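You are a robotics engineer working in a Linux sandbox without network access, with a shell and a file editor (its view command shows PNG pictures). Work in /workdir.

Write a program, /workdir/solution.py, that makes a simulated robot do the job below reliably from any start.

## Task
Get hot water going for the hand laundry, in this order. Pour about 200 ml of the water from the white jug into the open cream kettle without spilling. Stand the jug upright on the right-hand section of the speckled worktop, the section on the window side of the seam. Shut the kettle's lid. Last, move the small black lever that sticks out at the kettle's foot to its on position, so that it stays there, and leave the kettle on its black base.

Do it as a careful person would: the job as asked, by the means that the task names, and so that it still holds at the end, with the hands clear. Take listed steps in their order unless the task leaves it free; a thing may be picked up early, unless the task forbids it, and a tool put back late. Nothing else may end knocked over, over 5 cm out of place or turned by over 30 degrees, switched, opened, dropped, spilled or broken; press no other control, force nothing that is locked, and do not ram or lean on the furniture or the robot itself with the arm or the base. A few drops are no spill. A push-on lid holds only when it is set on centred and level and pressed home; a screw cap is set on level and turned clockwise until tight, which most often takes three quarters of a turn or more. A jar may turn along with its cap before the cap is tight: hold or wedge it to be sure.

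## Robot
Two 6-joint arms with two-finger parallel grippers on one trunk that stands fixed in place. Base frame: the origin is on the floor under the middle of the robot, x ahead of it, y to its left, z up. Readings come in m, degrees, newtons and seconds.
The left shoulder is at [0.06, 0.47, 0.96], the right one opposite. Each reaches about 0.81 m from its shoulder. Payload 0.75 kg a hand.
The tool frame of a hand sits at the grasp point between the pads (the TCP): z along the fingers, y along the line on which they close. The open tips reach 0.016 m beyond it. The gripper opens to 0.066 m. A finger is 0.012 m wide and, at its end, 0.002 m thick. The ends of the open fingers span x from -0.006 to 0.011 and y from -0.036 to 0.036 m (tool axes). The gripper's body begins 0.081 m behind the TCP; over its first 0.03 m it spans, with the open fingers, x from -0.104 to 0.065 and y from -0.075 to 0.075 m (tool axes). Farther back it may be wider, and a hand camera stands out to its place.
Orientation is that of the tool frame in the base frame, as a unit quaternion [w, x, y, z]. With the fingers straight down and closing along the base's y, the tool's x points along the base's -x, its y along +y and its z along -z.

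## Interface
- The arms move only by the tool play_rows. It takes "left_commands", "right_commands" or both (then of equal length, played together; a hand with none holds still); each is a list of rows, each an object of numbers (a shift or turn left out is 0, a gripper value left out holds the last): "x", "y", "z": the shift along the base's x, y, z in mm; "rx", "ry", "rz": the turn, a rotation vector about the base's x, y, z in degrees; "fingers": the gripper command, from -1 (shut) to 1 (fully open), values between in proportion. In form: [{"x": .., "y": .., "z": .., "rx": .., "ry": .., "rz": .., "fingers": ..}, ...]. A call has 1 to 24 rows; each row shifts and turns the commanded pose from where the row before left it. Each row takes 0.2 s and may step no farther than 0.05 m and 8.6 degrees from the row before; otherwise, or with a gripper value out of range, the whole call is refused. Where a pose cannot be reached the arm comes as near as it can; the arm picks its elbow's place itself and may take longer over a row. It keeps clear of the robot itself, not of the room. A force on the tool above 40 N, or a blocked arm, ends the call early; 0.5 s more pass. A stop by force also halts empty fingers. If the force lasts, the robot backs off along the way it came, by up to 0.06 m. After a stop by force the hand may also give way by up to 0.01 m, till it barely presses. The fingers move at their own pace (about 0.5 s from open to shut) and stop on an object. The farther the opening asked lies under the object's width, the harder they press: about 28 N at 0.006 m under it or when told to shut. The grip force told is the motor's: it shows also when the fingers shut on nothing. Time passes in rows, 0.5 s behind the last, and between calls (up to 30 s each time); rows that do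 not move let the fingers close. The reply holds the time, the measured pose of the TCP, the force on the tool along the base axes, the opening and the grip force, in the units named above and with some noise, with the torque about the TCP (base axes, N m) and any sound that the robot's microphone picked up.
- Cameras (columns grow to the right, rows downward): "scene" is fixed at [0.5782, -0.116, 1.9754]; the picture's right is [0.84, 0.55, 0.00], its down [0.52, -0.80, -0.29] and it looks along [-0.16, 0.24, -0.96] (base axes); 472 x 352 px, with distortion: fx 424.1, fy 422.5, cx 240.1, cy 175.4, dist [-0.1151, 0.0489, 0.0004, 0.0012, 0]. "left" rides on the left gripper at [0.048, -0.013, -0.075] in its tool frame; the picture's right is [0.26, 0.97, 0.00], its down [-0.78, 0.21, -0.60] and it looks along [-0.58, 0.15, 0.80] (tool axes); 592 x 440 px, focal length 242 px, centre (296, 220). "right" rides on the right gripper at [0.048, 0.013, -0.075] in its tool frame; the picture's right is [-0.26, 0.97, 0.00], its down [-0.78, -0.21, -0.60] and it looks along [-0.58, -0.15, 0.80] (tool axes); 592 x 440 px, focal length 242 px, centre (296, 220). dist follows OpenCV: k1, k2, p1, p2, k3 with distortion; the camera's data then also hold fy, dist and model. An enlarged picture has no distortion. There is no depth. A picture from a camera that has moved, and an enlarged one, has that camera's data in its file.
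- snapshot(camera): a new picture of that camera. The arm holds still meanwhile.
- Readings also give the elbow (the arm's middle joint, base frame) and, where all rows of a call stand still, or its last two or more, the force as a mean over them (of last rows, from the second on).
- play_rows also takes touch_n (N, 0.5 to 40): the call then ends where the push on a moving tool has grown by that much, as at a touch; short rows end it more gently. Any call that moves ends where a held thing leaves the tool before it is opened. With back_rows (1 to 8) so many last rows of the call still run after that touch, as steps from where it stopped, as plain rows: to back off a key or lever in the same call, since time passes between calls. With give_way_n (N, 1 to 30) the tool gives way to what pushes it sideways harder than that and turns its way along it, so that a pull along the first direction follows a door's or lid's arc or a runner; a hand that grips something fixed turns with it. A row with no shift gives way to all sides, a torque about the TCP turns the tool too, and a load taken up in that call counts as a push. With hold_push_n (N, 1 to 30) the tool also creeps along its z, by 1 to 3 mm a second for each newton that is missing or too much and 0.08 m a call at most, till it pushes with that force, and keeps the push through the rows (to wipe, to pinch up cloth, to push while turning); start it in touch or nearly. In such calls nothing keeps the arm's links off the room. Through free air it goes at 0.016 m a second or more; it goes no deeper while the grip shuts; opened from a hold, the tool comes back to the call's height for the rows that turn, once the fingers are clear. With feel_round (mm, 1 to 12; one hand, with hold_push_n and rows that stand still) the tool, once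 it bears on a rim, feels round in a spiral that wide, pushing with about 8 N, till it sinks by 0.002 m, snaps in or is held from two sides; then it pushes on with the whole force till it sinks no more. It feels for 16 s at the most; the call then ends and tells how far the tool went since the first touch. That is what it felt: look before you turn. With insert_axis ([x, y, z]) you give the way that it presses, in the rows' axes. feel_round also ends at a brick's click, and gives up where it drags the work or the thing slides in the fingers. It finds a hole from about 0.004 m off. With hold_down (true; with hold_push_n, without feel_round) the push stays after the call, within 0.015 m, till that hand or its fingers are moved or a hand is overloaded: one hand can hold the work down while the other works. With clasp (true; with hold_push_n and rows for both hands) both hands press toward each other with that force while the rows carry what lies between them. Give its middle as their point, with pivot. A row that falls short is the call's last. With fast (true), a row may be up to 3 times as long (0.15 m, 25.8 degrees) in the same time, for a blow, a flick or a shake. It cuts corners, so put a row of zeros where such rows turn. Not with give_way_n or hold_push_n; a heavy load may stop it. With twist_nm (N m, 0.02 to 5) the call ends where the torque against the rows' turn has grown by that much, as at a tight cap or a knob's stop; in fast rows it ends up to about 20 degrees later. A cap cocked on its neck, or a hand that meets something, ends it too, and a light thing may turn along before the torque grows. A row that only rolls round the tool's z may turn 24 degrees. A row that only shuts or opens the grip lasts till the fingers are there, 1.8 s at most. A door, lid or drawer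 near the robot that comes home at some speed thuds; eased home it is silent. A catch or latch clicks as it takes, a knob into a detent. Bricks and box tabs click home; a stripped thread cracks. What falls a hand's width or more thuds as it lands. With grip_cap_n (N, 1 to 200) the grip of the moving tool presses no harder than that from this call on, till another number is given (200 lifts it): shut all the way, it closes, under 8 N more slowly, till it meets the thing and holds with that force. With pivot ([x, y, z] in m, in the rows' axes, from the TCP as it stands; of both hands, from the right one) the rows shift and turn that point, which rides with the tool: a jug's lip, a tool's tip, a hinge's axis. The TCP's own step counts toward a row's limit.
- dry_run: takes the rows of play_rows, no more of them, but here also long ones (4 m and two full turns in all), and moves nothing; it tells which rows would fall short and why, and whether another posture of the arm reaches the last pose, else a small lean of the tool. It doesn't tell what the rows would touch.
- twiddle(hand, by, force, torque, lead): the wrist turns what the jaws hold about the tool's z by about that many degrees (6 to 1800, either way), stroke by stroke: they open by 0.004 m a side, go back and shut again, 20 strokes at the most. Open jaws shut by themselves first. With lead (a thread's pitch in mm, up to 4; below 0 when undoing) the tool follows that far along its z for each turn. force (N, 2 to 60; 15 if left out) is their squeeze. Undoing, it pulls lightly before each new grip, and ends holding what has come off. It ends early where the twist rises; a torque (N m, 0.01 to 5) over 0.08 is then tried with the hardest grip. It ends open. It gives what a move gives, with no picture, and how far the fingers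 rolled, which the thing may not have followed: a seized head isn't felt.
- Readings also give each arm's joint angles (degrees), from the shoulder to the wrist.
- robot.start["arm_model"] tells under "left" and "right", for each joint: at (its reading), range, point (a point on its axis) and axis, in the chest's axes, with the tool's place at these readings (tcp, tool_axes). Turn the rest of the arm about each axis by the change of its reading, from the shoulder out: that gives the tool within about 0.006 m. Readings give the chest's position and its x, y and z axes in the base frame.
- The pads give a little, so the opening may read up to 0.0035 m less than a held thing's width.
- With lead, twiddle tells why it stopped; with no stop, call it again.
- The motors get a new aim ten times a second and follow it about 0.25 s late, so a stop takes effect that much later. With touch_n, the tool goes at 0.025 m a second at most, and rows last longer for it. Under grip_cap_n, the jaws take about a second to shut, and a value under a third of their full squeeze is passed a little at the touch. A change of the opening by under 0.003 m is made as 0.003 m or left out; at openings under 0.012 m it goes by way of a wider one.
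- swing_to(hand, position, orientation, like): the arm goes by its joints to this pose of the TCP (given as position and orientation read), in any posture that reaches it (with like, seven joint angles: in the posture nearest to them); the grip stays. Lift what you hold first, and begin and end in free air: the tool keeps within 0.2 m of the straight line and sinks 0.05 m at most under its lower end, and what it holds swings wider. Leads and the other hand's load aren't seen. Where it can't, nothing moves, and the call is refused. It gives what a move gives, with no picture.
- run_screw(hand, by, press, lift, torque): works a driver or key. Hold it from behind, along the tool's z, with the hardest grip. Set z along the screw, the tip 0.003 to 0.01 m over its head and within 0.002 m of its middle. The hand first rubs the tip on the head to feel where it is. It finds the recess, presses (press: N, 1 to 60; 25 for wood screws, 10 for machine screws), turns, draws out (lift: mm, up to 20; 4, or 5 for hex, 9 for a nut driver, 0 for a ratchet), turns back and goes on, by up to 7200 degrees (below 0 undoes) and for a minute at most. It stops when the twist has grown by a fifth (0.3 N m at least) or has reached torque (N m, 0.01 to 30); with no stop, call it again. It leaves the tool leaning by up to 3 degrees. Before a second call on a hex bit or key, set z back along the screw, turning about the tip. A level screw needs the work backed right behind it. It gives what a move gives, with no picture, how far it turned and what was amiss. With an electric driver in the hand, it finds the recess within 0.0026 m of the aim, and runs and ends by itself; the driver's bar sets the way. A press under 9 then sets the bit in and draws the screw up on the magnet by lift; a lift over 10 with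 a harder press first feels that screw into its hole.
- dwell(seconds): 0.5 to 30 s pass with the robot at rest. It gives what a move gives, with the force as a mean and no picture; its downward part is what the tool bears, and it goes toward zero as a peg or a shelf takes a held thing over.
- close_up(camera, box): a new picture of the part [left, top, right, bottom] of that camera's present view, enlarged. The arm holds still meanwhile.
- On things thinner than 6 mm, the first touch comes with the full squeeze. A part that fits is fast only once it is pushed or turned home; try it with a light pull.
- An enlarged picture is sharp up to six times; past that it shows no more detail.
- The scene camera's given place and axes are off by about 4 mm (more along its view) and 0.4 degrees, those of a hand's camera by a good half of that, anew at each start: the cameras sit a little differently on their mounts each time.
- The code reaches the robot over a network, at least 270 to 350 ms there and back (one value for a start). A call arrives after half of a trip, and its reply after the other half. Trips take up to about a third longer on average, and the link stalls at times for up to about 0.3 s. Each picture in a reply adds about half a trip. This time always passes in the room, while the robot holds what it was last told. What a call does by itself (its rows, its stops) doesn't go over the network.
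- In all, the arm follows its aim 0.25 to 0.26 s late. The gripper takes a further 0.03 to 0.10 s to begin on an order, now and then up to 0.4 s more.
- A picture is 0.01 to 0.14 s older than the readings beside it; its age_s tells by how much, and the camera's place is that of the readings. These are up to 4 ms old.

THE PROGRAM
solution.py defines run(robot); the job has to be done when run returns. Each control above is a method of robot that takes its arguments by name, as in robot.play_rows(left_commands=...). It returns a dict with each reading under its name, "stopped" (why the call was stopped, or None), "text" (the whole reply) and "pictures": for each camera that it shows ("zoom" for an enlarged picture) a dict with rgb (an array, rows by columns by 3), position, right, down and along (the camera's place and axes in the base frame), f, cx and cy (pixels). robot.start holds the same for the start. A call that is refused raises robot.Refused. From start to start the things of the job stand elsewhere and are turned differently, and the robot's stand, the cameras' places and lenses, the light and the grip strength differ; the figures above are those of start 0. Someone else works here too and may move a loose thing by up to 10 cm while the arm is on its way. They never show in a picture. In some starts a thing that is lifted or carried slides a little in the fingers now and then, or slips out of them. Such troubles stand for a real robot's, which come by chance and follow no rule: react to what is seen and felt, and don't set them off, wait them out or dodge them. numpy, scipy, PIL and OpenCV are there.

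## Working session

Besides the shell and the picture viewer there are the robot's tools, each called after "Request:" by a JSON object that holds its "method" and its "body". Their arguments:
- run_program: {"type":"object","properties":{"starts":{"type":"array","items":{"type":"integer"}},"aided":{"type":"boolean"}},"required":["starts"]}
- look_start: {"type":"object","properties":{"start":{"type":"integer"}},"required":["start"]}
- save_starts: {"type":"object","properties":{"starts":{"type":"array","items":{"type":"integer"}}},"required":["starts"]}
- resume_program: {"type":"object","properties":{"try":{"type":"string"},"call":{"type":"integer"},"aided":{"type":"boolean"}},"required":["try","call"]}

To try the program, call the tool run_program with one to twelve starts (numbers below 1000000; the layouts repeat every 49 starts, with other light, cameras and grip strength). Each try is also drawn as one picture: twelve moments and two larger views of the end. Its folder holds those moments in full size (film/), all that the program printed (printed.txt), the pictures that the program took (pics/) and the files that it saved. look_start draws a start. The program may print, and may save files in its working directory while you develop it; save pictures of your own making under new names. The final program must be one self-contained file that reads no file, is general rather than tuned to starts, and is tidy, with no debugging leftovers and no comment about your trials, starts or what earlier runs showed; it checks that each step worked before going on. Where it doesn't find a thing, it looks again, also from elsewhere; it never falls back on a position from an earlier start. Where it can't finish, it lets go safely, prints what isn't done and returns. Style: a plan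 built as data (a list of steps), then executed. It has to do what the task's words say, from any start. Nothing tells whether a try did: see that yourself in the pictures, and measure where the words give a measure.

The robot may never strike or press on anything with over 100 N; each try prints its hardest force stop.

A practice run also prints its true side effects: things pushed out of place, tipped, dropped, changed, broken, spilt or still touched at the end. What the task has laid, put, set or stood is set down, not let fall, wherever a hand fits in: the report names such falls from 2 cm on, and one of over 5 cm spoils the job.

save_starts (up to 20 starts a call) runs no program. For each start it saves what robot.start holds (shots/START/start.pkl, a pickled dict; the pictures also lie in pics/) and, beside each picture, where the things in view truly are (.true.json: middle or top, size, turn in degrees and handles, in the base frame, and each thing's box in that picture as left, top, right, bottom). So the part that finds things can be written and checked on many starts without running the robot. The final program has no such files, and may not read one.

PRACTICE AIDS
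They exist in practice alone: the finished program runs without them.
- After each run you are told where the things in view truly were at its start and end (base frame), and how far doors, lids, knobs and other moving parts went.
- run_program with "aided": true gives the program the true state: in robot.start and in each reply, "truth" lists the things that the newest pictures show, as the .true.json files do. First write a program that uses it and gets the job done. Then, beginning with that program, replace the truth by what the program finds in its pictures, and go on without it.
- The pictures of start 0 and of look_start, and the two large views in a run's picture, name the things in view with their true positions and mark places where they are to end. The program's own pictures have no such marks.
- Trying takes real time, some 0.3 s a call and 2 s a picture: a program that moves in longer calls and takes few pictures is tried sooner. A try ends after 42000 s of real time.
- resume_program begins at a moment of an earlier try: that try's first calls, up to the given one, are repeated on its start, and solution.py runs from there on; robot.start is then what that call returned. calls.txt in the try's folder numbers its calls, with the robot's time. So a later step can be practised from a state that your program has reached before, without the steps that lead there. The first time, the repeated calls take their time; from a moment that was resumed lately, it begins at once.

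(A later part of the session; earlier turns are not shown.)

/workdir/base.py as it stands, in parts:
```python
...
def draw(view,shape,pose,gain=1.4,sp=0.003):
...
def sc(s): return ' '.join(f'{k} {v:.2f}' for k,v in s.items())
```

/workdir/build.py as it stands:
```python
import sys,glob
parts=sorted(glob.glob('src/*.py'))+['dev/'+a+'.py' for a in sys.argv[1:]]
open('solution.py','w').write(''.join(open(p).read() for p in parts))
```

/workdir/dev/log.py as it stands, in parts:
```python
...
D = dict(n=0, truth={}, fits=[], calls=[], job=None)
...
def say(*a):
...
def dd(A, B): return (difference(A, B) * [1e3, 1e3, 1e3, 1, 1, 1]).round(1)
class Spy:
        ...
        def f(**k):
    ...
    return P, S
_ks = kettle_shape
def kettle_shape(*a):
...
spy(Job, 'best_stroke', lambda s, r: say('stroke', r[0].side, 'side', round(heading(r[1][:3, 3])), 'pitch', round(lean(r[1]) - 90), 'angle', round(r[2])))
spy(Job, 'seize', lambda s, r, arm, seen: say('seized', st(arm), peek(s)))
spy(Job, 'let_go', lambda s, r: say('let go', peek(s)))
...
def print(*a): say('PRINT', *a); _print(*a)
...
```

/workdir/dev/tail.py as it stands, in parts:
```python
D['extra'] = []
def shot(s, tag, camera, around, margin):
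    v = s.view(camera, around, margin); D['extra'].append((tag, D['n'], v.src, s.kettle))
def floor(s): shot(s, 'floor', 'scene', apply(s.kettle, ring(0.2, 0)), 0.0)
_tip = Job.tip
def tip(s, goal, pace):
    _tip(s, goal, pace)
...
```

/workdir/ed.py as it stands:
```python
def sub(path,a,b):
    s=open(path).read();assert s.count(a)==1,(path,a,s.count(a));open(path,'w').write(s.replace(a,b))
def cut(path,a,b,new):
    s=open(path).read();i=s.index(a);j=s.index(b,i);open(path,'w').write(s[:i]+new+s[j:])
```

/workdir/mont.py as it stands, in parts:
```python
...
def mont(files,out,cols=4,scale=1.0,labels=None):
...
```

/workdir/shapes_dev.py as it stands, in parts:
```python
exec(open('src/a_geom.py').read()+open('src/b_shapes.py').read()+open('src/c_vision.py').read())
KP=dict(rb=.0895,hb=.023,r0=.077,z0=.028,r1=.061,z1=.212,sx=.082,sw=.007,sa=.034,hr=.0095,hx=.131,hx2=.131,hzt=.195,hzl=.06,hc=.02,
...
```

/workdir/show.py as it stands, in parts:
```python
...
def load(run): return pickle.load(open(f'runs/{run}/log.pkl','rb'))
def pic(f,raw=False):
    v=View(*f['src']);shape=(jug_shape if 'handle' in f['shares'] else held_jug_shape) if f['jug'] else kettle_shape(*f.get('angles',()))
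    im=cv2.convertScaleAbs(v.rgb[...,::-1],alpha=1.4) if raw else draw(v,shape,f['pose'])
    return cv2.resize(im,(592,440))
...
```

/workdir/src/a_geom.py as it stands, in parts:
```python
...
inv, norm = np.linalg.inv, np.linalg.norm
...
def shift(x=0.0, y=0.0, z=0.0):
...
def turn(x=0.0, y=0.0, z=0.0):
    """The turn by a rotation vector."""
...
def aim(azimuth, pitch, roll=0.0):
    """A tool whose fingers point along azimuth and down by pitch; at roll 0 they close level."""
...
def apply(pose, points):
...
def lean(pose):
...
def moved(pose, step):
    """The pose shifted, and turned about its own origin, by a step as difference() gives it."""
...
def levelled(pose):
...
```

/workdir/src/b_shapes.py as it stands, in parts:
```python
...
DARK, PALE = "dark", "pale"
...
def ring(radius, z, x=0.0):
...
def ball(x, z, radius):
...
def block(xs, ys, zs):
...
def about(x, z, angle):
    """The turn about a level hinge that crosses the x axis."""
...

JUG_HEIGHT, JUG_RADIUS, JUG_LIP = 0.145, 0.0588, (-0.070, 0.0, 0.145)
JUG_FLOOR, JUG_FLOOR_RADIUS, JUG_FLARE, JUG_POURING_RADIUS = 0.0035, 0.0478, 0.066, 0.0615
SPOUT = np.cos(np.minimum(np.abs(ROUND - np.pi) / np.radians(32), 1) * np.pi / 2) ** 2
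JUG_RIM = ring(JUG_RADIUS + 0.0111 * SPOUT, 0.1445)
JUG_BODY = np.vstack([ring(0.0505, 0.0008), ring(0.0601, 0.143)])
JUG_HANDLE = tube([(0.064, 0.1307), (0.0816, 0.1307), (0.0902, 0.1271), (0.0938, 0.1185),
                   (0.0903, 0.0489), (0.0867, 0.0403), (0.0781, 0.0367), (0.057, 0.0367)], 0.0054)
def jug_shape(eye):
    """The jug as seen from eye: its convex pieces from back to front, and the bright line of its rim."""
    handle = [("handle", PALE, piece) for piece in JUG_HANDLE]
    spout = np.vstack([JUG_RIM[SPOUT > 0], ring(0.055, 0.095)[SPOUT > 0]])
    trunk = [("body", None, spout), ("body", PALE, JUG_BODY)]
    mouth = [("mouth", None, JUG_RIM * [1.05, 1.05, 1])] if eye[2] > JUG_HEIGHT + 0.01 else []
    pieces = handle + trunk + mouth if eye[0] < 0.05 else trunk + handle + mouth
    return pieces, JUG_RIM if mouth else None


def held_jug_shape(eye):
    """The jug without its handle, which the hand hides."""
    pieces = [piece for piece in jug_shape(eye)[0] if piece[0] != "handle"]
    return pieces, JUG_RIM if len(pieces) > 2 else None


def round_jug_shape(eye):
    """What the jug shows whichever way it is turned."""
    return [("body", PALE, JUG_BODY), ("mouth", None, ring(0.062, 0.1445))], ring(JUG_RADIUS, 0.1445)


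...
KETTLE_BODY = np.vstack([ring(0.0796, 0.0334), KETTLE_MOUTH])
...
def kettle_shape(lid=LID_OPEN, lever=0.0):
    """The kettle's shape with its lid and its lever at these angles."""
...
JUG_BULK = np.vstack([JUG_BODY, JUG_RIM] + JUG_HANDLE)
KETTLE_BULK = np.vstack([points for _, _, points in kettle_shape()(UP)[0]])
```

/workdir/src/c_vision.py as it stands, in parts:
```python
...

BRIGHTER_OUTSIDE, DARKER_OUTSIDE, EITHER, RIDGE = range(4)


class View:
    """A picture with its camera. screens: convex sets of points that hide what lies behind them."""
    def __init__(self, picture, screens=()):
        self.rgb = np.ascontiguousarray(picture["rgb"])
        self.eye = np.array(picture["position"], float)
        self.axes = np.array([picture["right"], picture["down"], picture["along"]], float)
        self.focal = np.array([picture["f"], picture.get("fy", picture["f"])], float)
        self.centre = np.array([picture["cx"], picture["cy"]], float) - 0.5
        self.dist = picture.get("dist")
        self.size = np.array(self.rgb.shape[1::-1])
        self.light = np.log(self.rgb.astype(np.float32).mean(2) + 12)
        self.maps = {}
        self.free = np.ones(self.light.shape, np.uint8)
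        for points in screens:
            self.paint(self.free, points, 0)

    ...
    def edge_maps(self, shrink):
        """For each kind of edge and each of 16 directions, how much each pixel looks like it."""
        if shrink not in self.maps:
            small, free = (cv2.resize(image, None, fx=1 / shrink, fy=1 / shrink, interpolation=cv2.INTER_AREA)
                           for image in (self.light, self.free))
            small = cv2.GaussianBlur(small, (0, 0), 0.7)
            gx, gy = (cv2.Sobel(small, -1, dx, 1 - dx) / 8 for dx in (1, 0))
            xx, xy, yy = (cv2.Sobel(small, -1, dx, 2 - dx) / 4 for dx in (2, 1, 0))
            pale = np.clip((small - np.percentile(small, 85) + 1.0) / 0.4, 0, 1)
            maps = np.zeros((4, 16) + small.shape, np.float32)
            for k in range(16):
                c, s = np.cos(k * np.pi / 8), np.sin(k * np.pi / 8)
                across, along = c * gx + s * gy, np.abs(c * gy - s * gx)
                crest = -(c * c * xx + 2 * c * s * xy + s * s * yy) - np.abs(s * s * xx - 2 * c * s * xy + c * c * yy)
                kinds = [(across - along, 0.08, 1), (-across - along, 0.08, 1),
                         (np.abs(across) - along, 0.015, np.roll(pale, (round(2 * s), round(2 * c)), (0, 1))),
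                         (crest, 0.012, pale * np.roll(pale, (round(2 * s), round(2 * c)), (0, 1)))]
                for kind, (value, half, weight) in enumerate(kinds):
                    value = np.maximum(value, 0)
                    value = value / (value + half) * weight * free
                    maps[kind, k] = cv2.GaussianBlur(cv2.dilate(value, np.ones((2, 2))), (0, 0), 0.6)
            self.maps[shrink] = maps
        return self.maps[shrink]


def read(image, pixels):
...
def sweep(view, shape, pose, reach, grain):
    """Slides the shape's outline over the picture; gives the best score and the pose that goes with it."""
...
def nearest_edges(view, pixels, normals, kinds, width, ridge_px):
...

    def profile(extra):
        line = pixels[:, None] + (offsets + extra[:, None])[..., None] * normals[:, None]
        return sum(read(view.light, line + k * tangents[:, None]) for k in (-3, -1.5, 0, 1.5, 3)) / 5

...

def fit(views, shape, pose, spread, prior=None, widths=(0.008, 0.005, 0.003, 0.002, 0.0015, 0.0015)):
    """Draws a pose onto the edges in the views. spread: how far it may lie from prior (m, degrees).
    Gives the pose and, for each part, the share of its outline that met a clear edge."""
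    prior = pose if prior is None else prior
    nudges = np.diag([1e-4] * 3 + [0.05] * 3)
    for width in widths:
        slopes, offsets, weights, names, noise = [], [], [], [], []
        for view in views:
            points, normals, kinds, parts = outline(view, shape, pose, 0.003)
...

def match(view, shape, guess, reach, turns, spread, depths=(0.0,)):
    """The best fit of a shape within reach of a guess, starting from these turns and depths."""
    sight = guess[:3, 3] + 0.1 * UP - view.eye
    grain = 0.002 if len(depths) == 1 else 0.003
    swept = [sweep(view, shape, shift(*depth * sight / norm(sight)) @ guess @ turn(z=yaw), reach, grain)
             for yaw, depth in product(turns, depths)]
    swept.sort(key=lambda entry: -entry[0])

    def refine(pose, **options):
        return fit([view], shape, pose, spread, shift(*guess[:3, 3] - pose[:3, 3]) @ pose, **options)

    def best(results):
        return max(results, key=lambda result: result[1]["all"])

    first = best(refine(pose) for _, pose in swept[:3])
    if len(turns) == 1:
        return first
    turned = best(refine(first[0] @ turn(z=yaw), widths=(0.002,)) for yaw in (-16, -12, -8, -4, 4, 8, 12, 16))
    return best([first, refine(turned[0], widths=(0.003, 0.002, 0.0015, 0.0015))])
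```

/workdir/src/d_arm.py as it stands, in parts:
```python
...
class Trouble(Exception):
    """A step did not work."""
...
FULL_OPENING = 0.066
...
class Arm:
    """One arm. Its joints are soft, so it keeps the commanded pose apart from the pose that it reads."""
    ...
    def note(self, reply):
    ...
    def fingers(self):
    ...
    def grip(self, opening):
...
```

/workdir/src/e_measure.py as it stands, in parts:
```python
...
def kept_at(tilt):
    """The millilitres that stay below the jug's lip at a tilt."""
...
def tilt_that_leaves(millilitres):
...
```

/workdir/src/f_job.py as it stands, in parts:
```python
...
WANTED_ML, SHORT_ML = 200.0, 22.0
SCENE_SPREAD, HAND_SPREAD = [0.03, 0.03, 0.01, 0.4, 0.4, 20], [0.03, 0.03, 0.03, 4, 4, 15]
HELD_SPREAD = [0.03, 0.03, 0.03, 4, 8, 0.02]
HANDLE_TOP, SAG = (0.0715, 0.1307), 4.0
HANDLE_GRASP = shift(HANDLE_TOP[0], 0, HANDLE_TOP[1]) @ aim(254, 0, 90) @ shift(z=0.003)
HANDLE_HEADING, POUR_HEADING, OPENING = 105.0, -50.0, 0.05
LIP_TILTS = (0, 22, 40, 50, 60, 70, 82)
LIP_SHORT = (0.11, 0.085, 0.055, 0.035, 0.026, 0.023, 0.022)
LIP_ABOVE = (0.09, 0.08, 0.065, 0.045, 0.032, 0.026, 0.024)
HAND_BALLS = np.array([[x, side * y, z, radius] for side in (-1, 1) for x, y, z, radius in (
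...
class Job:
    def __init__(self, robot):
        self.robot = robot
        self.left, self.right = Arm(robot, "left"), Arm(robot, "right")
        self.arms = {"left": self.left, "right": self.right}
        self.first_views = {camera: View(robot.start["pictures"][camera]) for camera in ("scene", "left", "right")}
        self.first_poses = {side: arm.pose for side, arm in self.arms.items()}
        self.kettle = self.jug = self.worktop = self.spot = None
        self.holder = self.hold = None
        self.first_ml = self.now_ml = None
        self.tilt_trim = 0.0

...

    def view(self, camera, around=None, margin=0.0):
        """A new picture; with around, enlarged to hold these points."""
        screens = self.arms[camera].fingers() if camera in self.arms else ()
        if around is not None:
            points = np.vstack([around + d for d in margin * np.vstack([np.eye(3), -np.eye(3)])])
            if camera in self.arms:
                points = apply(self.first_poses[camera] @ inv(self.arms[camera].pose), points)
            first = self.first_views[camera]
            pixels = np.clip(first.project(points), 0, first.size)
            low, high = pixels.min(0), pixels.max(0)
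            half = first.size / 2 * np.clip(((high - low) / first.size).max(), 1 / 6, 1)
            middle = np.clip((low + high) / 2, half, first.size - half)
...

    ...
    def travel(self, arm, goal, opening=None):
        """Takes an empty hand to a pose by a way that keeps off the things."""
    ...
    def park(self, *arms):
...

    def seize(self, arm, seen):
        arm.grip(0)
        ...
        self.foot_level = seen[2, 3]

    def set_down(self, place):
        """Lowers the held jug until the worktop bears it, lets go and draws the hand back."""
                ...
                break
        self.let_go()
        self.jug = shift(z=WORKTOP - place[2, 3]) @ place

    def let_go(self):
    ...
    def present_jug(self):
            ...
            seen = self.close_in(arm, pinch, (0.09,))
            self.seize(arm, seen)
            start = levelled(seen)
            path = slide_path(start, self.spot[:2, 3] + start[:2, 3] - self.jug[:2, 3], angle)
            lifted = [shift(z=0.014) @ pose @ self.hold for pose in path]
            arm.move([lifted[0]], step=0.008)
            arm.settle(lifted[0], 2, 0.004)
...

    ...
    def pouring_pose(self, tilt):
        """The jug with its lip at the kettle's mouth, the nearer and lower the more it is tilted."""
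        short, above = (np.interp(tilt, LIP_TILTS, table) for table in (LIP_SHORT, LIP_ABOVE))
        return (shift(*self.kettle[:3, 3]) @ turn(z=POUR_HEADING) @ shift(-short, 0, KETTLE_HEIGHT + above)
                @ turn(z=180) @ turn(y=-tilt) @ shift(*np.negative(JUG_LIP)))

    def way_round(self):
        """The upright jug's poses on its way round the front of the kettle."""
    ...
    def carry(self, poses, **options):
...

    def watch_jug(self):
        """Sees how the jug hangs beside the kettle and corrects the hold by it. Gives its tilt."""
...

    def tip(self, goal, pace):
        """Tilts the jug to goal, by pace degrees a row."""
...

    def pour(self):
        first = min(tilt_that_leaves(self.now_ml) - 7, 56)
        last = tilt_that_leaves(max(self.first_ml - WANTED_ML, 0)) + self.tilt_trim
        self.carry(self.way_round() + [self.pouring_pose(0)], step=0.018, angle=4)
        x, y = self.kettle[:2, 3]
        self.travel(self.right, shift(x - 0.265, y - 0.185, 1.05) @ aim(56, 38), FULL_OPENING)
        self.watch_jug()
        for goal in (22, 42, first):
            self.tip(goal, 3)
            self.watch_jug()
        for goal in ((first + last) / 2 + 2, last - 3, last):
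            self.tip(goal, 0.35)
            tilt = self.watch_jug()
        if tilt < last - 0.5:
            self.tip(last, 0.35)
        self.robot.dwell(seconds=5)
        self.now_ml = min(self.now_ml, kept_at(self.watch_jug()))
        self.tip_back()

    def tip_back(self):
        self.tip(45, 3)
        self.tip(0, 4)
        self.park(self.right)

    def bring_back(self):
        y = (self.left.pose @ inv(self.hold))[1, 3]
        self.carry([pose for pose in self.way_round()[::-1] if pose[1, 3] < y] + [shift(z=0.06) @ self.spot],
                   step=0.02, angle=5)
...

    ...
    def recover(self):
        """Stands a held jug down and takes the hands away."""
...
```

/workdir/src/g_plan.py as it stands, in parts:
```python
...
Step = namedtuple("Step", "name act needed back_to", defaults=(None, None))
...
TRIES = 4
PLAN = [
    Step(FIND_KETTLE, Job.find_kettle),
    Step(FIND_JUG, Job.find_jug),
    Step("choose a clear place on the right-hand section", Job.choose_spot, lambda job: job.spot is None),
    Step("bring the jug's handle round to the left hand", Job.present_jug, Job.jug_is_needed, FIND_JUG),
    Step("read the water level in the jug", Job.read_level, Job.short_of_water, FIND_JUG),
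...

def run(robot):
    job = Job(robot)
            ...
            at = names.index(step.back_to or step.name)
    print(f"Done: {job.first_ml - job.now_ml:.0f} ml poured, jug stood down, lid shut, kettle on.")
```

View /workdir/v/a.png

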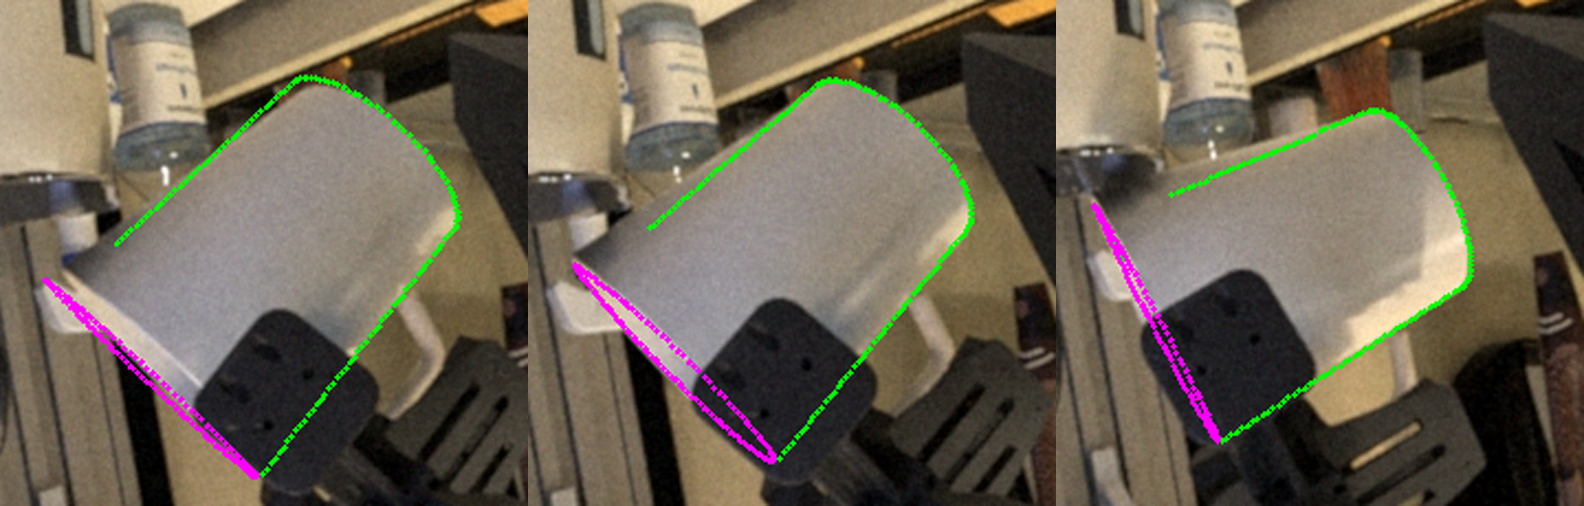

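```bash
cd /workdir && cp -r src src_015 && python - <<'EOF'
from ed import *
# colour edges
sub('src/c_vision.py','''        self.light = np.log(self.rgb.astype(np.float32).mean(2) + 12)
''','''        colour = self.rgb.astype(np.float32) + 12
        self.light = np.log(colour.mean(2))
        self.tint = cv2.GaussianBlur(np.log(colour[..., 2] / colour[..., 0]), (0, 0), 1.0)
''')
cut('src/c_vision.py','    def profile(extra):','    value = np.maximum(value, 0)\n    peak','''    def profile(image, extra):
        line = pixels[:, None] + (offsets + extra[:, None])[..., None] * normals[:, None]
        return sum(read(image, line + k * tangents[:, None]) for k in (-3, -1.5, 0, 1.5, 3)) / 5

    gap = np.where(kinds == RIDGE, np.maximum(ridge_px, 1.3), max(1.0, step))
    before, middle, after = (profile(view.light, k * gap) for k in (-1, 0, 1))
    rise = after - before
    change = np.hypot(rise, TINT * (profile(view.tint, gap) - profile(view.tint, -gap)))
    crest = middle - (before + after) / 2 - 0.25 * np.abs(rise)
    value = np.choose(kinds[:, None], [rise / 0.2, -rise / 0.2, change / 0.08, crest / 0.04])
''')
sub('src/c_vision.py','BRIGHTER_OUTSIDE, DARKER_OUTSIDE, EITHER, RIDGE = range(4)\n','BRIGHTER_OUTSIDE, DARKER_OUTSIDE, EITHER, RIDGE = range(4)\nTINT = 1.5\n')
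cut('src/b_shapes.py','def held_jug_shape','def round_jug_shape','''def held_jug_shape(eye):
    """The jug from the side, without its handle, which the hand hides."""
    mouth = [("mouth", PALE, JUG_RIM * [1.02, 1.02, 1])] if eye[2] > JUG_HEIGHT else []
    return [("body", None, JUG_SPOUT), ("body", PALE, JUG_BODY)] + mouth, None


''')
sub('src/b_shapes.py','''    spout = np.vstack([JUG_RIM[SPOUT > 0], ring(0.055, 0.095)[SPOUT > 0]])
    trunk = [("body", None, spout), ("body", PALE, JUG_BODY)]''','''    trunk = [("body", None, JUG_SPOUT), ("body", PALE, JUG_BODY)]''')
sub('src/b_shapes.py','JUG_BODY = ','JUG_SPOUT = np.vstack([JUG_RIM[SPOUT > 0], ring(0.055, 0.095)[SPOUT > 0]])\nJUG_BODY = ')
EOF
cat > t20.py <<'EOF'
from show import *
import base
CAM=ball(0.056,-0.084,0.036)+[0,-0.015,0]
def truth(j):
    return j['tilt'],np.array(j['centre'])
for tint in (0,1.5,2.5):
  base.TINT=tint;out=[];ims=[]
  for run in ('015_start5','015_start0','016_start5','017_start5'):
    L=load(run);K=L['state']['kettle'];F=L['fits']
    for a,b in zip(F,F[1:]):
        if not a['jug'] and b['jug'] and a['n']==b['n'] and 'handle' not in b['shares'] and b['truth']['tilt']>35:
            off=a['pose']@inv(K);g=b['guess']
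            v=View(b['src'][0],list(b['src'][1])+[apply(g@HANDLE_GRASP,CAM),apply(a['pose'],KETTLE_BODY)])
            P,S=match(v,held_jug_shape,g,0.025,(0,),HELD_SPREAD,(-0.015,0,0.015))
            J=inv(off)@P;t,c=truth(b['truth']);e=(apply(J,[.0205,0,.0725])-c)*1e3
            out.append((lean(J)-t,*e,S['all']))
            if tint==1.5: print(run,b['n'],t,round(lean(J),1),round(lean(inv(off)@b['pose']),1),e.round(),sc(S));ims.append(draw(v,held_jug_shape,P)[170:430,260:540])
  out=np.array(out);print(tint,out.mean(0).round(2),out.std(0).round(2))
  if ims: mont(ims,'v/a.png',6,1.0)
EOF
python t20.py
```

```text
0 [-0.03 -1.77 -7.06  0.26  0.66] [ 1.41 10.41 11.49  5.49  0.08]
015_start5 93 42 44.5 41.0 [  9. -19. -17.] all 0.45 body 0.43 mouth 0.46
015_start5 95 55 55.5 55.1 [-3. -1.  2.] all 0.74 body 0.69 mouth 0.79
015_start5 100 64 65.4 64.6 [-4. -3.  2.] all 0.79 body 0.75 mouth 0.83
015_start5 104 70 71.3 70.6 [-4. -3.  3.] all 0.80 body 0.80 mouth 0.79
015_start5 108 74 73.2 74.0 [-17. -29.   2.] all 0.55 body 0.61 mouth 0.47
015_start5 110 74 74.3 73.4 [-15. -25.   1.] all 0.58 body 0.65 mouth 0.51
015_start0 37 40 41.2 40.3 [ 14.  -9. -13.] all 0.64 body 0.63 mouth 0.65
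015_start0 39 56 55.9 54.9 [5. 9. 3.] all 0.71 body 0.68 mouth 0.74
015_start0 44 68 68.2 71.5 [4. 9. 2.] all 0.75 body 0.74 mouth 0.77
015_start0 48 70 72.5 70.2 [ 2.  2. -1.] all 0.69 body 0.72 mouth 0.63
015_start0 52 77 75.9 76.9 [ -7. -16.   1.] all 0.58 body 0.69 mouth 0.46
015_start0 54 77 77.0 76.2 [ 5. 10.  2.] all 0.78 body 0.80 mouth 0.76
016_start5 1 55 53.4 54.1 [-11. -16.   4.] all 0.68 body 0.70 mouth 0.63
016_start5 2 55 55.7 53.7 [-5. -3.  3.] all 0.78 body 0.69 mouth 0.87
016_start5 6 73 73.3 73.0 [-13. -20.   2.] all 0.64 body 0.65 mouth 0.62
017_start5 1 55 53.2 53.7 [-11. -16.   4.] all 0.71 body 0.72 mouth 0.70
017_start5 2 55 54.1 53.7 [ -8. -10.   3.] all 0.65 body 0.76 mouth 0.49
017_start5 4 57 57.8 55.2 [-2. -2.  2.] all 0.69 body 0.66 mouth 0.71
017_start5 8 75 70.9 72.9 [24.  7. -1.] all 0.46 body 0.41 mouth 0.53
1.5 [ 0.08 -1.91 -7.08  0.24  0.67] [ 1.52 10.07 11.64  5.34  0.1 ]
2.5 [-0.17 -2.05 -7.47  0.14  0.69] [ 1.79 10.17 11.62  5.44  0.12]
```

```bash
cd /workdir && cat > t20.py <<'EOF'
from show import *
import base
CAM=ball(0.056,-0.084,0.036)+[0,-0.015,0]
def held(view,guess,slips,W,N):
    pivot=apply(guess,[HANDLE_TOP[0],0,HANDLE_TOP[1]]);sight=pivot-view.eye;sight/=norm(sight)
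    starts=[moved(shift(*depth*sight)@guess@about(*HANDLE_TOP,-slip),np.r_[0,0,0,0,0,yaw]) for slip,yaw,depth in product(slips,(-4,0,4),(-.015,0,.015))]
    swept=sorted((sweep(view,held_jug_shape,p,0.025,0.002) for p in starts),key=lambda e:-e[0])
    fits=[fit([view],held_jug_shape,p,HELD_SPREAD,widths=W) for _,p in swept[:N]]
    return max(fits,key=lambda r:r[1]['all'])
for tint,W,N in ((0,(.003,.002,.0015,.0015),4),(1.5,(.003,.002,.0015,.0015),4),(1.5,(.003,.002,.0015,.0015),10),(1.5,(.005,.003,.002,.0015,.0015),4)):
  base.TINT=tint;out=[];ims=[];t0=time.time()
  for run in ('015_start5','015_start0','016_start5','017_start5'):
    L=load(run);K=L['state']['kettle'];F=L['fits']
    for a,b in zip(F,F[1:]):
        if not a['jug'] and b['jug'] and a['n']==b['n'] and 'handle' not in b['shares'] and b['truth']['tilt']>35:
            off=a['pose']@inv(K);g=b['guess']
            v=View(b['src'][0],list(b['src'][1])+[apply(g@HANDLE_GRASP,CAM),apply(a['pose'],KETTLE_BODY)])
            P,S=held(v,g,(-4,0,4),W,N)
            J=inv(off)@P;t,c=b['truth']['tilt'],np.array(b['truth']['centre']);e=(apply(J,[.0205,0,.0725])-c)*1e3
            out.append((lean(J)-t,*e,S['all']))
            if N==10: print(run,b['n'],t,round(lean(J),1),round(lean(inv(off)@b['pose']),1),e.round(),sc(S));ims.append(draw(v,held_jug_shape,P)[170:430,260:540])
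  out=np.array(out);print(tint,W,N,out.mean(0).round(2),out.std(0).round(2),(time.time()-t0)/len(out))
  if ims: mont(ims,'v/a.png',6,1.0)
EOF
python t20.py
```

```text
0 (0.003, 0.002, 0.0015, 0.0015) 4 [ 0.83 -2.57 -2.63  2.65  0.66] [1.37 4.42 8.99 0.98 0.05] 0.16922286937111303
1.5 (0.003, 0.002, 0.0015, 0.0015) 4 [ 0.56 -1.61 -0.03  2.54  0.71] [1.25 4.36 7.76 1.04 0.06] 0.17225836452684903
015_start5 93 42 41.5 41.0 [-2. -1.  2.] all 0.65 body 0.67 mouth 0.63
015_start5 95 55 56.1 55.1 [-3. -2.  2.] all 0.72 body 0.68 mouth 0.76
015_start5 100 64 65.6 64.6 [-4. -3.  2.] all 0.74 body 0.73 mouth 0.76
015_start5 104 70 71.4 70.6 [-4. -3.  3.] all 0.80 body 0.81 mouth 0.77
015_start5 108 74 73.7 74.0 [-7. -8.  2.] all 0.66 body 0.73 mouth 0.55
015_start5 110 74 73.9 73.4 [-4. -1.  2.] all 0.75 body 0.73 mouth 0.77
015_start0 37 40 40.7 40.3 [4. 8. 4.] all 0.79 body 0.69 mouth 0.87
015_start0 39 56 59.8 54.9 [ 4. -2.  3.] all 0.71 body 0.73 mouth 0.68
015_start0 44 68 68.1 71.5 [4. 9. 2.] all 0.78 body 0.75 mouth 0.81
015_start0 48 70 69.4 70.2 [ 5. 12.  1.] all 0.79 body 0.79
015_start0 52 77 81.3 76.9 [2. 0. 1.] all 0.75 body 0.80 mouth 0.67
015_start0 54 77 76.9 76.2 [ 4. 10.  2.] all 0.78 body 0.81 mouth 0.75
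016_start5 1 55 55.3 54.1 [-3. -1.  3.] all 0.69 body 0.64 mouth 0.73
016_start5 2 55 55.7 53.7 [-5. -3.  3.] all 0.78 body 0.69 mouth 0.87
016_start5 6 73 73.8 73.0 [-4. -1.  3.] all 0.75 body 0.79 mouth 0.70
017_start5 1 55 53.3 53.7 [-12. -16.   4.] all 0.73 body 0.73
017_start5 2 55 55.6 53.7 [-3. -1.  2.] all 0.76 body 0.69 mouth 0.83
017_start5 4 57 57.9 55.2 [-2. -2.  2.] all 0.71 body 0.69 mouth 0.72
017_start5 8 75 75.9 72.9 [-4. -4.  3.] all 0.72 body 0.76 mouth 0.68
1.5 (0.003, 0.002, 0.0015, 0.0015) 10 [ 0.73 -1.8  -0.55  2.38  0.74] [1.37 4.37 6.43 0.72 0.04] 0.31998575361151443
1.5 (0.005, 0.003, 0.002, 0.0015, 0.0015) 4 [ 0.76 -2.08 -1.27  2.54  0.71] [1.16 4.15 6.93 1.02 0.06] 0.1918697106210809
```

```bash
cd /workdir && python - <<'EOF'
from show import *
import base
exec(open('t20.py').read().split('for tint')[0].split('import base')[1])
ims=[]
L=load('015_start0');K=L['state']['kettle'];F=L['fits']
for a,b in zip(F,F[1:]):
    if not a['jug'] and b['jug'] and a['n']==b['n'] and b['n'] in (39,52):
        g=b['guess'];v=View(b['src'][0],list(b['src'][1])+[apply(g@HANDLE_GRASP,CAM),apply(a['pose'],KETTLE_BODY)])
        P,S=held(v,g,(-4,0,4),(.003,.002,.0015,.0015),10)
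        for im in (draw(v,held_jug_shape,P,sp=0.006),cv2.convertScaleAbs(v.rgb[...,::-1],alpha=1.4)): ims.append(cv2.resize(im[190:420,280:520],None,fx=1.8,fy=1.8,interpolation=cv2.INTER_CUBIC))
mont(ims,'v/a.png',4,1)
EOF
```

```text
(no output)
```

View /workdir/v/a.png

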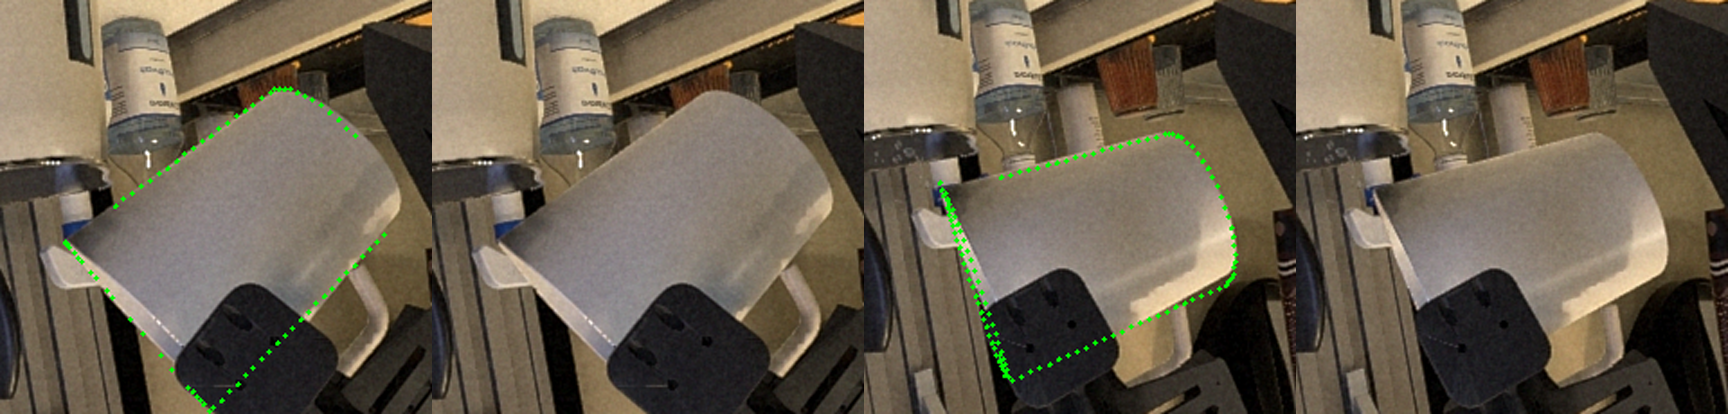

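```bash
cd /workdir && python - <<'EOF'
from ed import *
cut('src/b_shapes.py','def held_jug_shape','def round_jug_shape','''def held_jug_shape(eye):
    """The jug from the side, without the top of its handle, which the hand hides."""
    handle = [("handle", PALE, piece) for piece in JUG_HANDLE[3:]]
    mouth = [("mouth", PALE, JUG_RIM * [1.02, 1.02, 1])] if eye[2] > JUG_HEIGHT else []
    return handle + [("body", None, JUG_SPOUT), ("body", PALE, JUG_BODY)] + mouth, None


''')
sub('src/b_shapes.py','\nJUG_HEIGHT, JUG_RADIUS','''GRIPPER = [block((-0.106, -0.05), (-0.027, 0.027), (-0.125, -0.08)), block((-0.05, 0.03), (-0.045, 0.045), (-0.12, -0.07)),
           block((-0.02, 0.018), (-0.035, 0.035), (-0.07, 0.0))]

JUG_HEIGHT, JUG_RADIUS''')
EOF
cat > t20.py <<'EOF'
from show import *
import base
def held(view,guess,slips,W,N):
    pivot=apply(guess,[HANDLE_TOP[0],0,HANDLE_TOP[1]]);sight=pivot-view.eye;sight/=norm(sight)
    starts=[moved(shift(*depth*sight)@guess@about(*HANDLE_TOP,-slip),np.r_[0,0,0,0,0,yaw]) for slip,yaw,depth in product(slips,(-4,0,4),(-.015,0,.015))]
    swept=sorted((sweep(view,held_jug_shape,p,0.025,0.002) for p in starts),key=lambda e:-e[0])
    fits=[fit([view],held_jug_shape,p,HELD_SPREAD,widths=W) for _,p in swept[:N]]
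    return max(fits,key=lambda r:r[1]['all'])
for tint,W,N in ((0,(.003,.002,.0015,.0015),6),(1.5,(.003,.002,.0015,.0015),4),(1.5,(.003,.002,.0015,.0015),10),(1.5,(.005,.003,.002,.0015,.0015),6)):
  base.TINT=tint;out=[];ims=[];t0=time.time()
  for run in ('015_start5','015_start0','016_start5','017_start5'):
    L=load(run);K=L['state']['kettle'];F=L['fits']
    for a,b in zip(F,F[1:]):
        if not a['jug'] and b['jug'] and a['n']==b['n'] and 'handle' not in b['shares'] and b['truth']['tilt']>15:
            off=a['pose']@inv(K);g=b['guess']
            v=View(b['src'][0],list(b['src'][1])+[apply(g@HANDLE_GRASP,p) for p in GRIPPER]+[apply(a['pose'],KETTLE_BODY)])
            P,S=held(v,g,(-4,0,4),W,N)
            J=inv(off)@P;t,c=b['truth']['tilt'],np.array(b['truth']['centre']);e=(apply(J,[.0205,0,.0725])-c)*1e3
            out.append((lean(J)-t,*e,S['all']))
            if N==10:
                print(run,b['n'],t,round(lean(J),1),e.round(),sc(S));im=draw(v,held_jug_shape,P,sp=.005);im[...,0][v.free==0]//=2;ims.append(im[170:430,270:540])
  out=np.array(out);print(tint,W,N,out.mean(0).round(2),out.std(0).round(2),(time.time()-t0)/len(out))
  if ims: mont(ims[:14],'v/a.png',7,1.0)
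EOF
python t20.py
```

```text
0 (0.003, 0.002, 0.0015, 0.0015) 6 [ 0.44 -0.7   1.89  2.43  0.78] [0.51 3.84 4.82 0.86 0.04] 0.2831703821818034
1.5 (0.003, 0.002, 0.0015, 0.0015) 4 [ 0.51 -0.74  1.87  2.49  0.81] [0.42 3.99 5.13 0.77 0.05] 0.2412994929722377
015_start5 91 21 21.8 [-6. -2.  5.] all 0.81 body 0.60 mouth 1.00
015_start5 93 42 41.3 [1. 2. 1.] all 0.80 body 0.74 handle 0.45 mouth 0.99
015_start5 95 55 55.1 [-2.  1.  2.] all 0.78 body 0.74 handle 0.44 mouth 0.95
015_start5 100 64 65.1 [-4. -2.  2.] all 0.81 body 0.81 handle 0.52 mouth 0.97
015_start5 104 70 71.2 [-4. -3.  3.] all 0.86 body 0.85 handle 0.59 mouth 1.00
015_start5 108 74 74.2 [-5. -2.  3.] all 0.78 body 0.75 handle 0.42 mouth 0.98
015_start5 110 74 73.8 [-4. -1.  2.] all 0.80 body 0.76 handle 0.52 mouth 1.00
015_start0 35 25 25.8 [6. 7. 3.] all 0.97 body 0.95 mouth 0.99
015_start0 37 40 40.9 [4. 8. 4.] all 0.88 body 0.78 handle 0.67 mouth 0.99
015_start0 39 56 55.9 [5. 9. 3.] all 0.77 body 0.74 handle 0.39 mouth 0.97
015_start0 44 68 68.1 [4. 9. 2.] all 0.85 body 0.83 handle 0.63 mouth 1.00
015_start0 48 70 70.4 [5. 9. 2.] all 0.87 body 0.85 handle 0.76 mouth 0.98
015_start0 52 77 77.1 [ 5. 10.  2.] all 0.83 body 0.85 handle 0.52 mouth 0.98
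015_start0 54 77 77.1 [5. 9. 2.] all 0.83 body 0.87 handle 0.60 mouth 0.87
016_start5 1 55 55.1 [-3. -1.  3.] all 0.76 body 0.74 handle 0.55 mouth 0.90
016_start5 2 55 55.8 [-5. -3.  3.] all 0.78 body 0.75 handle 0.44 mouth 0.90
016_start5 6 73 74.0 [-4. -2.  2.] all 0.84 body 0.85 handle 0.57 mouth 0.93
017_start5 1 55 55.0 [-3. -1.  3.] all 0.75 body 0.74 handle 0.48 mouth 0.90
017_start5 2 55 55.2 [-3. -0.  2.] all 0.81 body 0.78 handle 0.57 mouth 0.96
017_start5 4 57 57.9 [-2. -2.  2.] all 0.75 body 0.75 handle 0.39 mouth 0.85
017_start5 8 75 75.6 [-3. -3.  3.] all 0.82 body 0.83 handle 0.58 mouth 0.93
1.5 (0.003, 0.002, 0.0015, 0.0015) 10 [ 0.42 -0.63  2.1   2.45  0.82] [0.49 3.95 4.99 0.84 0.05] 0.3706112929752895
1.5 (0.005, 0.003, 0.002, 0.0015, 0.0015) 6 [ 0.41 -0.55  2.2   2.5   0.81] [0.39 3.99 5.13 0.74 0.05] 0.30359673500061035
```

View /workdir/v/a.png

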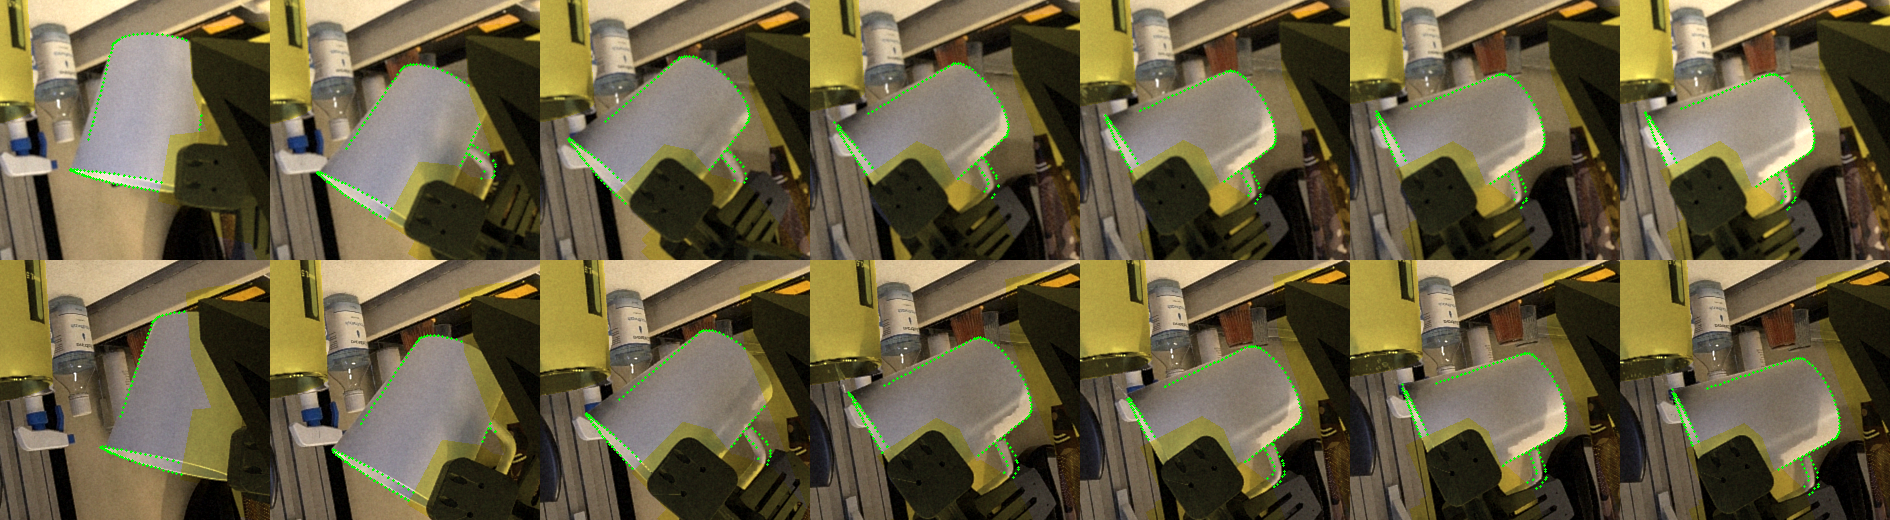

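```bash
cd /workdir && python - <<'EOF'
from ed import *
F='src/f_job.py'
sub('src/c_vision.py','TINT = 1.5\n','')
sub('src/c_vision.py','TINT * (','1.5 * (')
sub('src/c_vision.py','def fit(views, shape, pose, spread, prior=None, widths=(0.008, 0.005, 0.003, 0.002, 0.0015, 0.0015)):','def fit(views, shape, pose, spread, prior=None, widths=WIDTHS):')
sub('src/c_vision.py','RIDGE = range(4)\n','RIDGE = range(4)\nWIDTHS = (0.008, 0.005, 0.003, 0.002, 0.0015, 0.0015)\n')
cut('src/c_vision.py','    def best(results):','    first = best(','')
sub('src/c_vision.py','def match(view','''def best(fits):
    return max(fits, key=lambda result: result[1]["all"])


def match(view''')
sub('src/c_vision.py','widths=(0.003, 0.002, 0.0015, 0.0015))])\n','''widths=WIDTHS[2:])])


def match_held(view, guess):
    """The best fit of the held jug, which may have tipped in the fingers. Its spin about its own axis is kept."""
    sight = guess[:3, 3] - view.eye
    starts = [shift(*depth * sight / norm(sight)) @ guess @ about(*HANDLE_TOP, -slip) @ turn(x=aside)
              for slip, aside, depth in product(range(-12, 25, 4), (-4, 0, 4), (-0.01, 0.01))]
    swept = sorted((sweep(view, held_jug_shape, pose, 0.03, 0.002) for pose in starts), key=lambda entry: -entry[0])
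    return best(fit([view], held_jug_shape, pose, [0.03, 0.03, 0.03, 4, 8, 0.02], widths=WIDTHS[1:])
                for _, pose in swept[:6])
''')
sub('src/b_shapes.py','JUG_SPOUT = ','HANDLE_TOP = (0.0733, 0.1307)\nJUG_SPOUT = ')
sub(F,'HELD_SPREAD = [0.03, 0.03, 0.03, 4, 8, 0.02]\nHANDLE_TOP, SAG = (0.0715, 0.1307), 4.0\n','')
sub(F,'HANDLE_GRASP = shift(HANDLE_TOP[0], 0, HANDLE_TOP[1]) @ aim(254, 0, 90) @ shift(z=0.003)\nHANDLE_HEADING, POUR_HEADING, OPENING = 105.0, -50.0, 0.05',
 'HANDLE_GRASP = shift(HANDLE_TOP[0], 0, HANDLE_TOP[1] - 0.002) @ aim(254, 0, 90) @ shift(z=0.002)\nHANDLE_HEADING, POUR_HEADING, OPENING, SAG = 105.0, -50.0, 0.05, 4.0')
sub(F,'(0.09, 0.08, 0.065, 0.045, 0.032, 0.026, 0.024)','(0.09, 0.08, 0.062, 0.04, 0.024, 0.016, 0.012)')
sub(F,'''        self.holder = self.hold = None
''','''        self.holder = self.hold = self.foot_level = None
        self.last_view, self.bearings = None, {}
''')
sub(F,'''    def view(self, camera, around=None, margin=0.0):
        """A new picture; with around, enlarged to hold these points."""
        screens = self.arms[camera].fingers() if camera in self.arms else ()
''','''    def view(self, camera, around=None, margin=0.0, screens=()):
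        """A new picture; with around, enlarged to hold these points."""
        screens = list(screens) + (self.arms[camera].fingers() if camera in self.arms else [])
''')
sub(F,'''                break
        self.let_go()
''','''                break
        if heights[-1] > goal[2, 3] + 0.025:
            raise Trouble("the jug does not come down on the worktop")
        self.let_go()
''')
sub(F,'''            self.seize(arm, seen)
            start = levelled(seen)
''','''            self.seize(arm, seen, 0.001, 0.02)
            start = levelled(seen)
''')
cut(F,'    def seize(','    def set_down','''    def seize(self, arm, seen, thinnest, thickest):
        arm.grip(0)
        self.holder, self.hold = arm, inv(levelled(seen)) @ arm.pose
        self.foot_level = seen[2, 3]
        if not thinnest < arm.opening < thickest:
            self.let_go()
            raise Trouble("the fingers did not close on the jug as they should")

''')
sub(F,'''        self.seize(arm, seen)
        if not 0.004 < arm.opening < 0.012:
            self.let_go()
            raise Trouble("the fingers did not close on the handle")
''','''        self.seize(arm, seen, 0.004, 0.012)
''')
sub(F,'''        short, above = (np.interp(tilt, LIP_TILTS, table) for table in (LIP_SHORT, LIP_ABOVE))
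''','''        short = np.interp(tilt + max(0, 60 - self.onset), LIP_TILTS, LIP_SHORT)
        above = np.interp(tilt, LIP_TILTS, LIP_ABOVE)
''')
sub(F,'self.first_ml = self.now_ml = None\n','self.first_ml = self.now_ml = self.onset = None\n')
cut(F,'    def watch_jug(','    def tip(self','''    def take_bearings(self):
        """Notes where the cameras that watch the pour see the kettle; the held jug is judged against that."""
        self.bearings = {}
        for camera in ("right", "scene"):
            seen = self.sight(camera, kettle_shape(), KETTLE_BULK, self.kettle, (0,), 0.4)
            if seen is not None:
                self.bearings[camera] = seen @ inv(self.kettle)

    def watch_jug(self):
        """Sees how the jug hangs beside the kettle and corrects the hold by it. Gives its tilt."""
        for camera, offset in self.bearings.items():
            hand = offset @ self.left.pose
            guess = hand @ inv(self.hold)
            screens = [apply(hand, piece) for piece in GRIPPER] + [apply(offset @ self.kettle, KETTLE_BODY)]
            jug, shares = match_held(self.view(camera, apply(guess, JUG_BULK), 0.025, screens), guess)
            if shares["all"] > 0.55:
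                self.hold = inv(jug) @ hand
                return lean(inv(offset) @ jug)
        raise Trouble("the jug is not seen beside the kettle")

''')
cut(F,'    def pour(self','    def bring_back','''    def pour(self):
        """Tilts the jug in one go until only the water that is to stay lies below its lip."""
        self.onset = tilt_that_leaves(self.now_ml)
        brink = min(self.onset - 6, 56)
        last = tilt_that_leaves(max(self.first_ml - WANTED_ML, 0)) + self.tilt_trim
        self.carry(self.way_round() + [self.pouring_pose(0)], step=0.018, angle=4)
        x, y = self.kettle[:2, 3]
        self.travel(self.right, shift(x - 0.26, y - 0.19, 1.05) @ aim(60, 38), FULL_OPENING)
        self.take_bearings()
        for goal in (0.45 * brink, 0.75 * brink, brink):
            self.tip(goal, 3)
            self.watch_jug()
        self.take_bearings()
        self.watch_jug()
        for _ in range(3):
            self.tip(last, 0.35)
            if self.watch_jug() > last - 0.6:
                break
        self.robot.dwell(seconds=3)
        self.now_ml = min(self.now_ml, kept_at(self.watch_jug()))
        self.tip(45, 3)
        self.tip(25, 4)
        self.watch_jug()
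        self.tip(0, 4)
        self.park(self.right)

''')
sub(F,'''                self.tip_back()
''','''                self.tip(35, 3)
''')
cut('src/g_plan.py','def run(robot)','    print(f"Done','''def get_clear(job):
    """Tries to stand a held jug down and take the hands away. Tells whether the hands are empty."""
    for _ in range(TRIES):
        try:
            job.recover()
            break
        except (Trouble, job.robot.Refused) as trouble:
            print(f"Could not get clear: {trouble}")
    return job.holder is None


def run(robot):
    job = Job(robot)
    names = [step.name for step in PLAN]
    failures, at = Counter(), 0
    while at < len(PLAN):
        step = PLAN[at]
        try:
            if step.needed is None or step.needed(job):
                step.act(job)
            at += 1
        except (Trouble, robot.Refused) as trouble:
            print(f"Could not {step.name}: {trouble}")
            failures[step.name] += 1
            if not get_clear(job) or failures[step.name] >= TRIES:
                print("Not done: " + "; ".join(names[at:]))
                return
            at = names.index(step.back_to or step.name)
''')
# dev hooks
sub('dev/log.py',"lambda s, r, arm, seen: say('seized'","lambda s, r, arm, *a: say('seized'")
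sub('dev/log.py',"_ks = kettle_shape","""_mh = match_held
def match_held(view, guess):
    P, S = _mh(view, guess)
    D['fits'].append(dict(n=view.n, src=view.src, jug=True, held=True, guess=guess, pose=P, shares=S, truth=D['truth'].get('white jug'), bearings=D['job'].bearings))
    say('  match held', dd(guess, P), ' '.join(f'{k} {v:.2f}' for k, v in S.items()))
    return P, S
_ks = kettle_shape""")
sub('show.py',"(jug_shape if 'handle' in f['shares'] else held_jug_shape)","(held_jug_shape if f.get('held') else jug_shape)")
open('dev/tail.py','w').write('''D['extra'] = []
def shot(s, tag, camera, around, margin):
    v = s.view(camera, around, margin); D['extra'].append((tag, D['n'], v.src, s.kettle))
def floor(s): shot(s, 'floor', 'scene', apply(s.kettle, ring(0.2, 0)), 0.0)
PLAN.insert(5, Step('floor', floor)); PLAN.insert(-4 + 1, Step('floor2', floor))
''')
EOF
python build.py log tail && python -c "import solution" && cat > t21.py <<'EOF'
from show import *
out=[]
for run in ('015_start5','015_start0','017_start5'):
    L=load(run);K=L['state']['kettle'];F=L['fits']
    for a,b in zip(F,F[1:]):
        if not a['jug'] and b['jug'] and a['n']==b['n'] and 'handle' not in b['shares'] and b['truth']['tilt']>15:
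            off=a['pose']@inv(K);g=b['guess'];c=[c for c in L['calls'] if c[0]<b['n']]
            if not c: continue
            arm=Arm.__new__(Arm);arm.side='left';arm.note(c[-1][3]);t0=time.time()
            v=View(b['src'][0],list(b['src'][1])+[apply(off@arm.pose,p) for p in GRIPPER]+[apply(a['pose'],KETTLE_BODY)])
            P,S=match_held(v,g)
            J=inv(off)@P;t,c=b['truth']['tilt'],np.array(b['truth']['centre']);e=(apply(J,[.0205,0,.0725])-c)*1e3
            out.append((lean(J)-t,*e,S['all'],time.time()-t0))
print(np.array(out).round(2))
EOF
python t21.py
```

```text
[[ 0.76 -5.76 -2.05  4.95  0.8   0.38]
 [-0.11 -0.36  0.59  1.35  0.73  0.39]
 [ 0.45 -2.62 -0.62  2.1   0.72  0.38]
 [ 1.14 -3.48 -1.82  1.76  0.8   0.38]
 [ 1.24 -4.   -2.7   2.74  0.83  0.39]
 [ 0.15 -4.21 -1.96  2.54  0.75  0.37]
 [-0.05 -3.92 -1.19  2.16  0.76  0.38]
 [ 0.59  5.03  7.51  2.43  0.94  0.33]
 [ 0.28  4.09  9.72  3.5   0.85  0.33]
 [ 0.    4.5   9.04  2.89  0.77  0.33]
 [ 0.07  4.52  9.46  2.37  0.84  0.35]
 [ 0.54  4.83  9.03  1.7   0.86  0.36]
 [-0.    4.98 10.26  1.66  0.81  0.38]
 [ 0.04  4.54  9.51  2.15  0.83  0.37]
 [ 3.23 -3.08 -9.24  0.44  0.73  0.39]
 [ 0.63 -3.36 -2.48  2.81  0.81  0.37]]
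```

```bash
cd /workdir && python build.py log tail && python -c "import solution" && wc -l solution.py
```

```text
1261 solution.py
```

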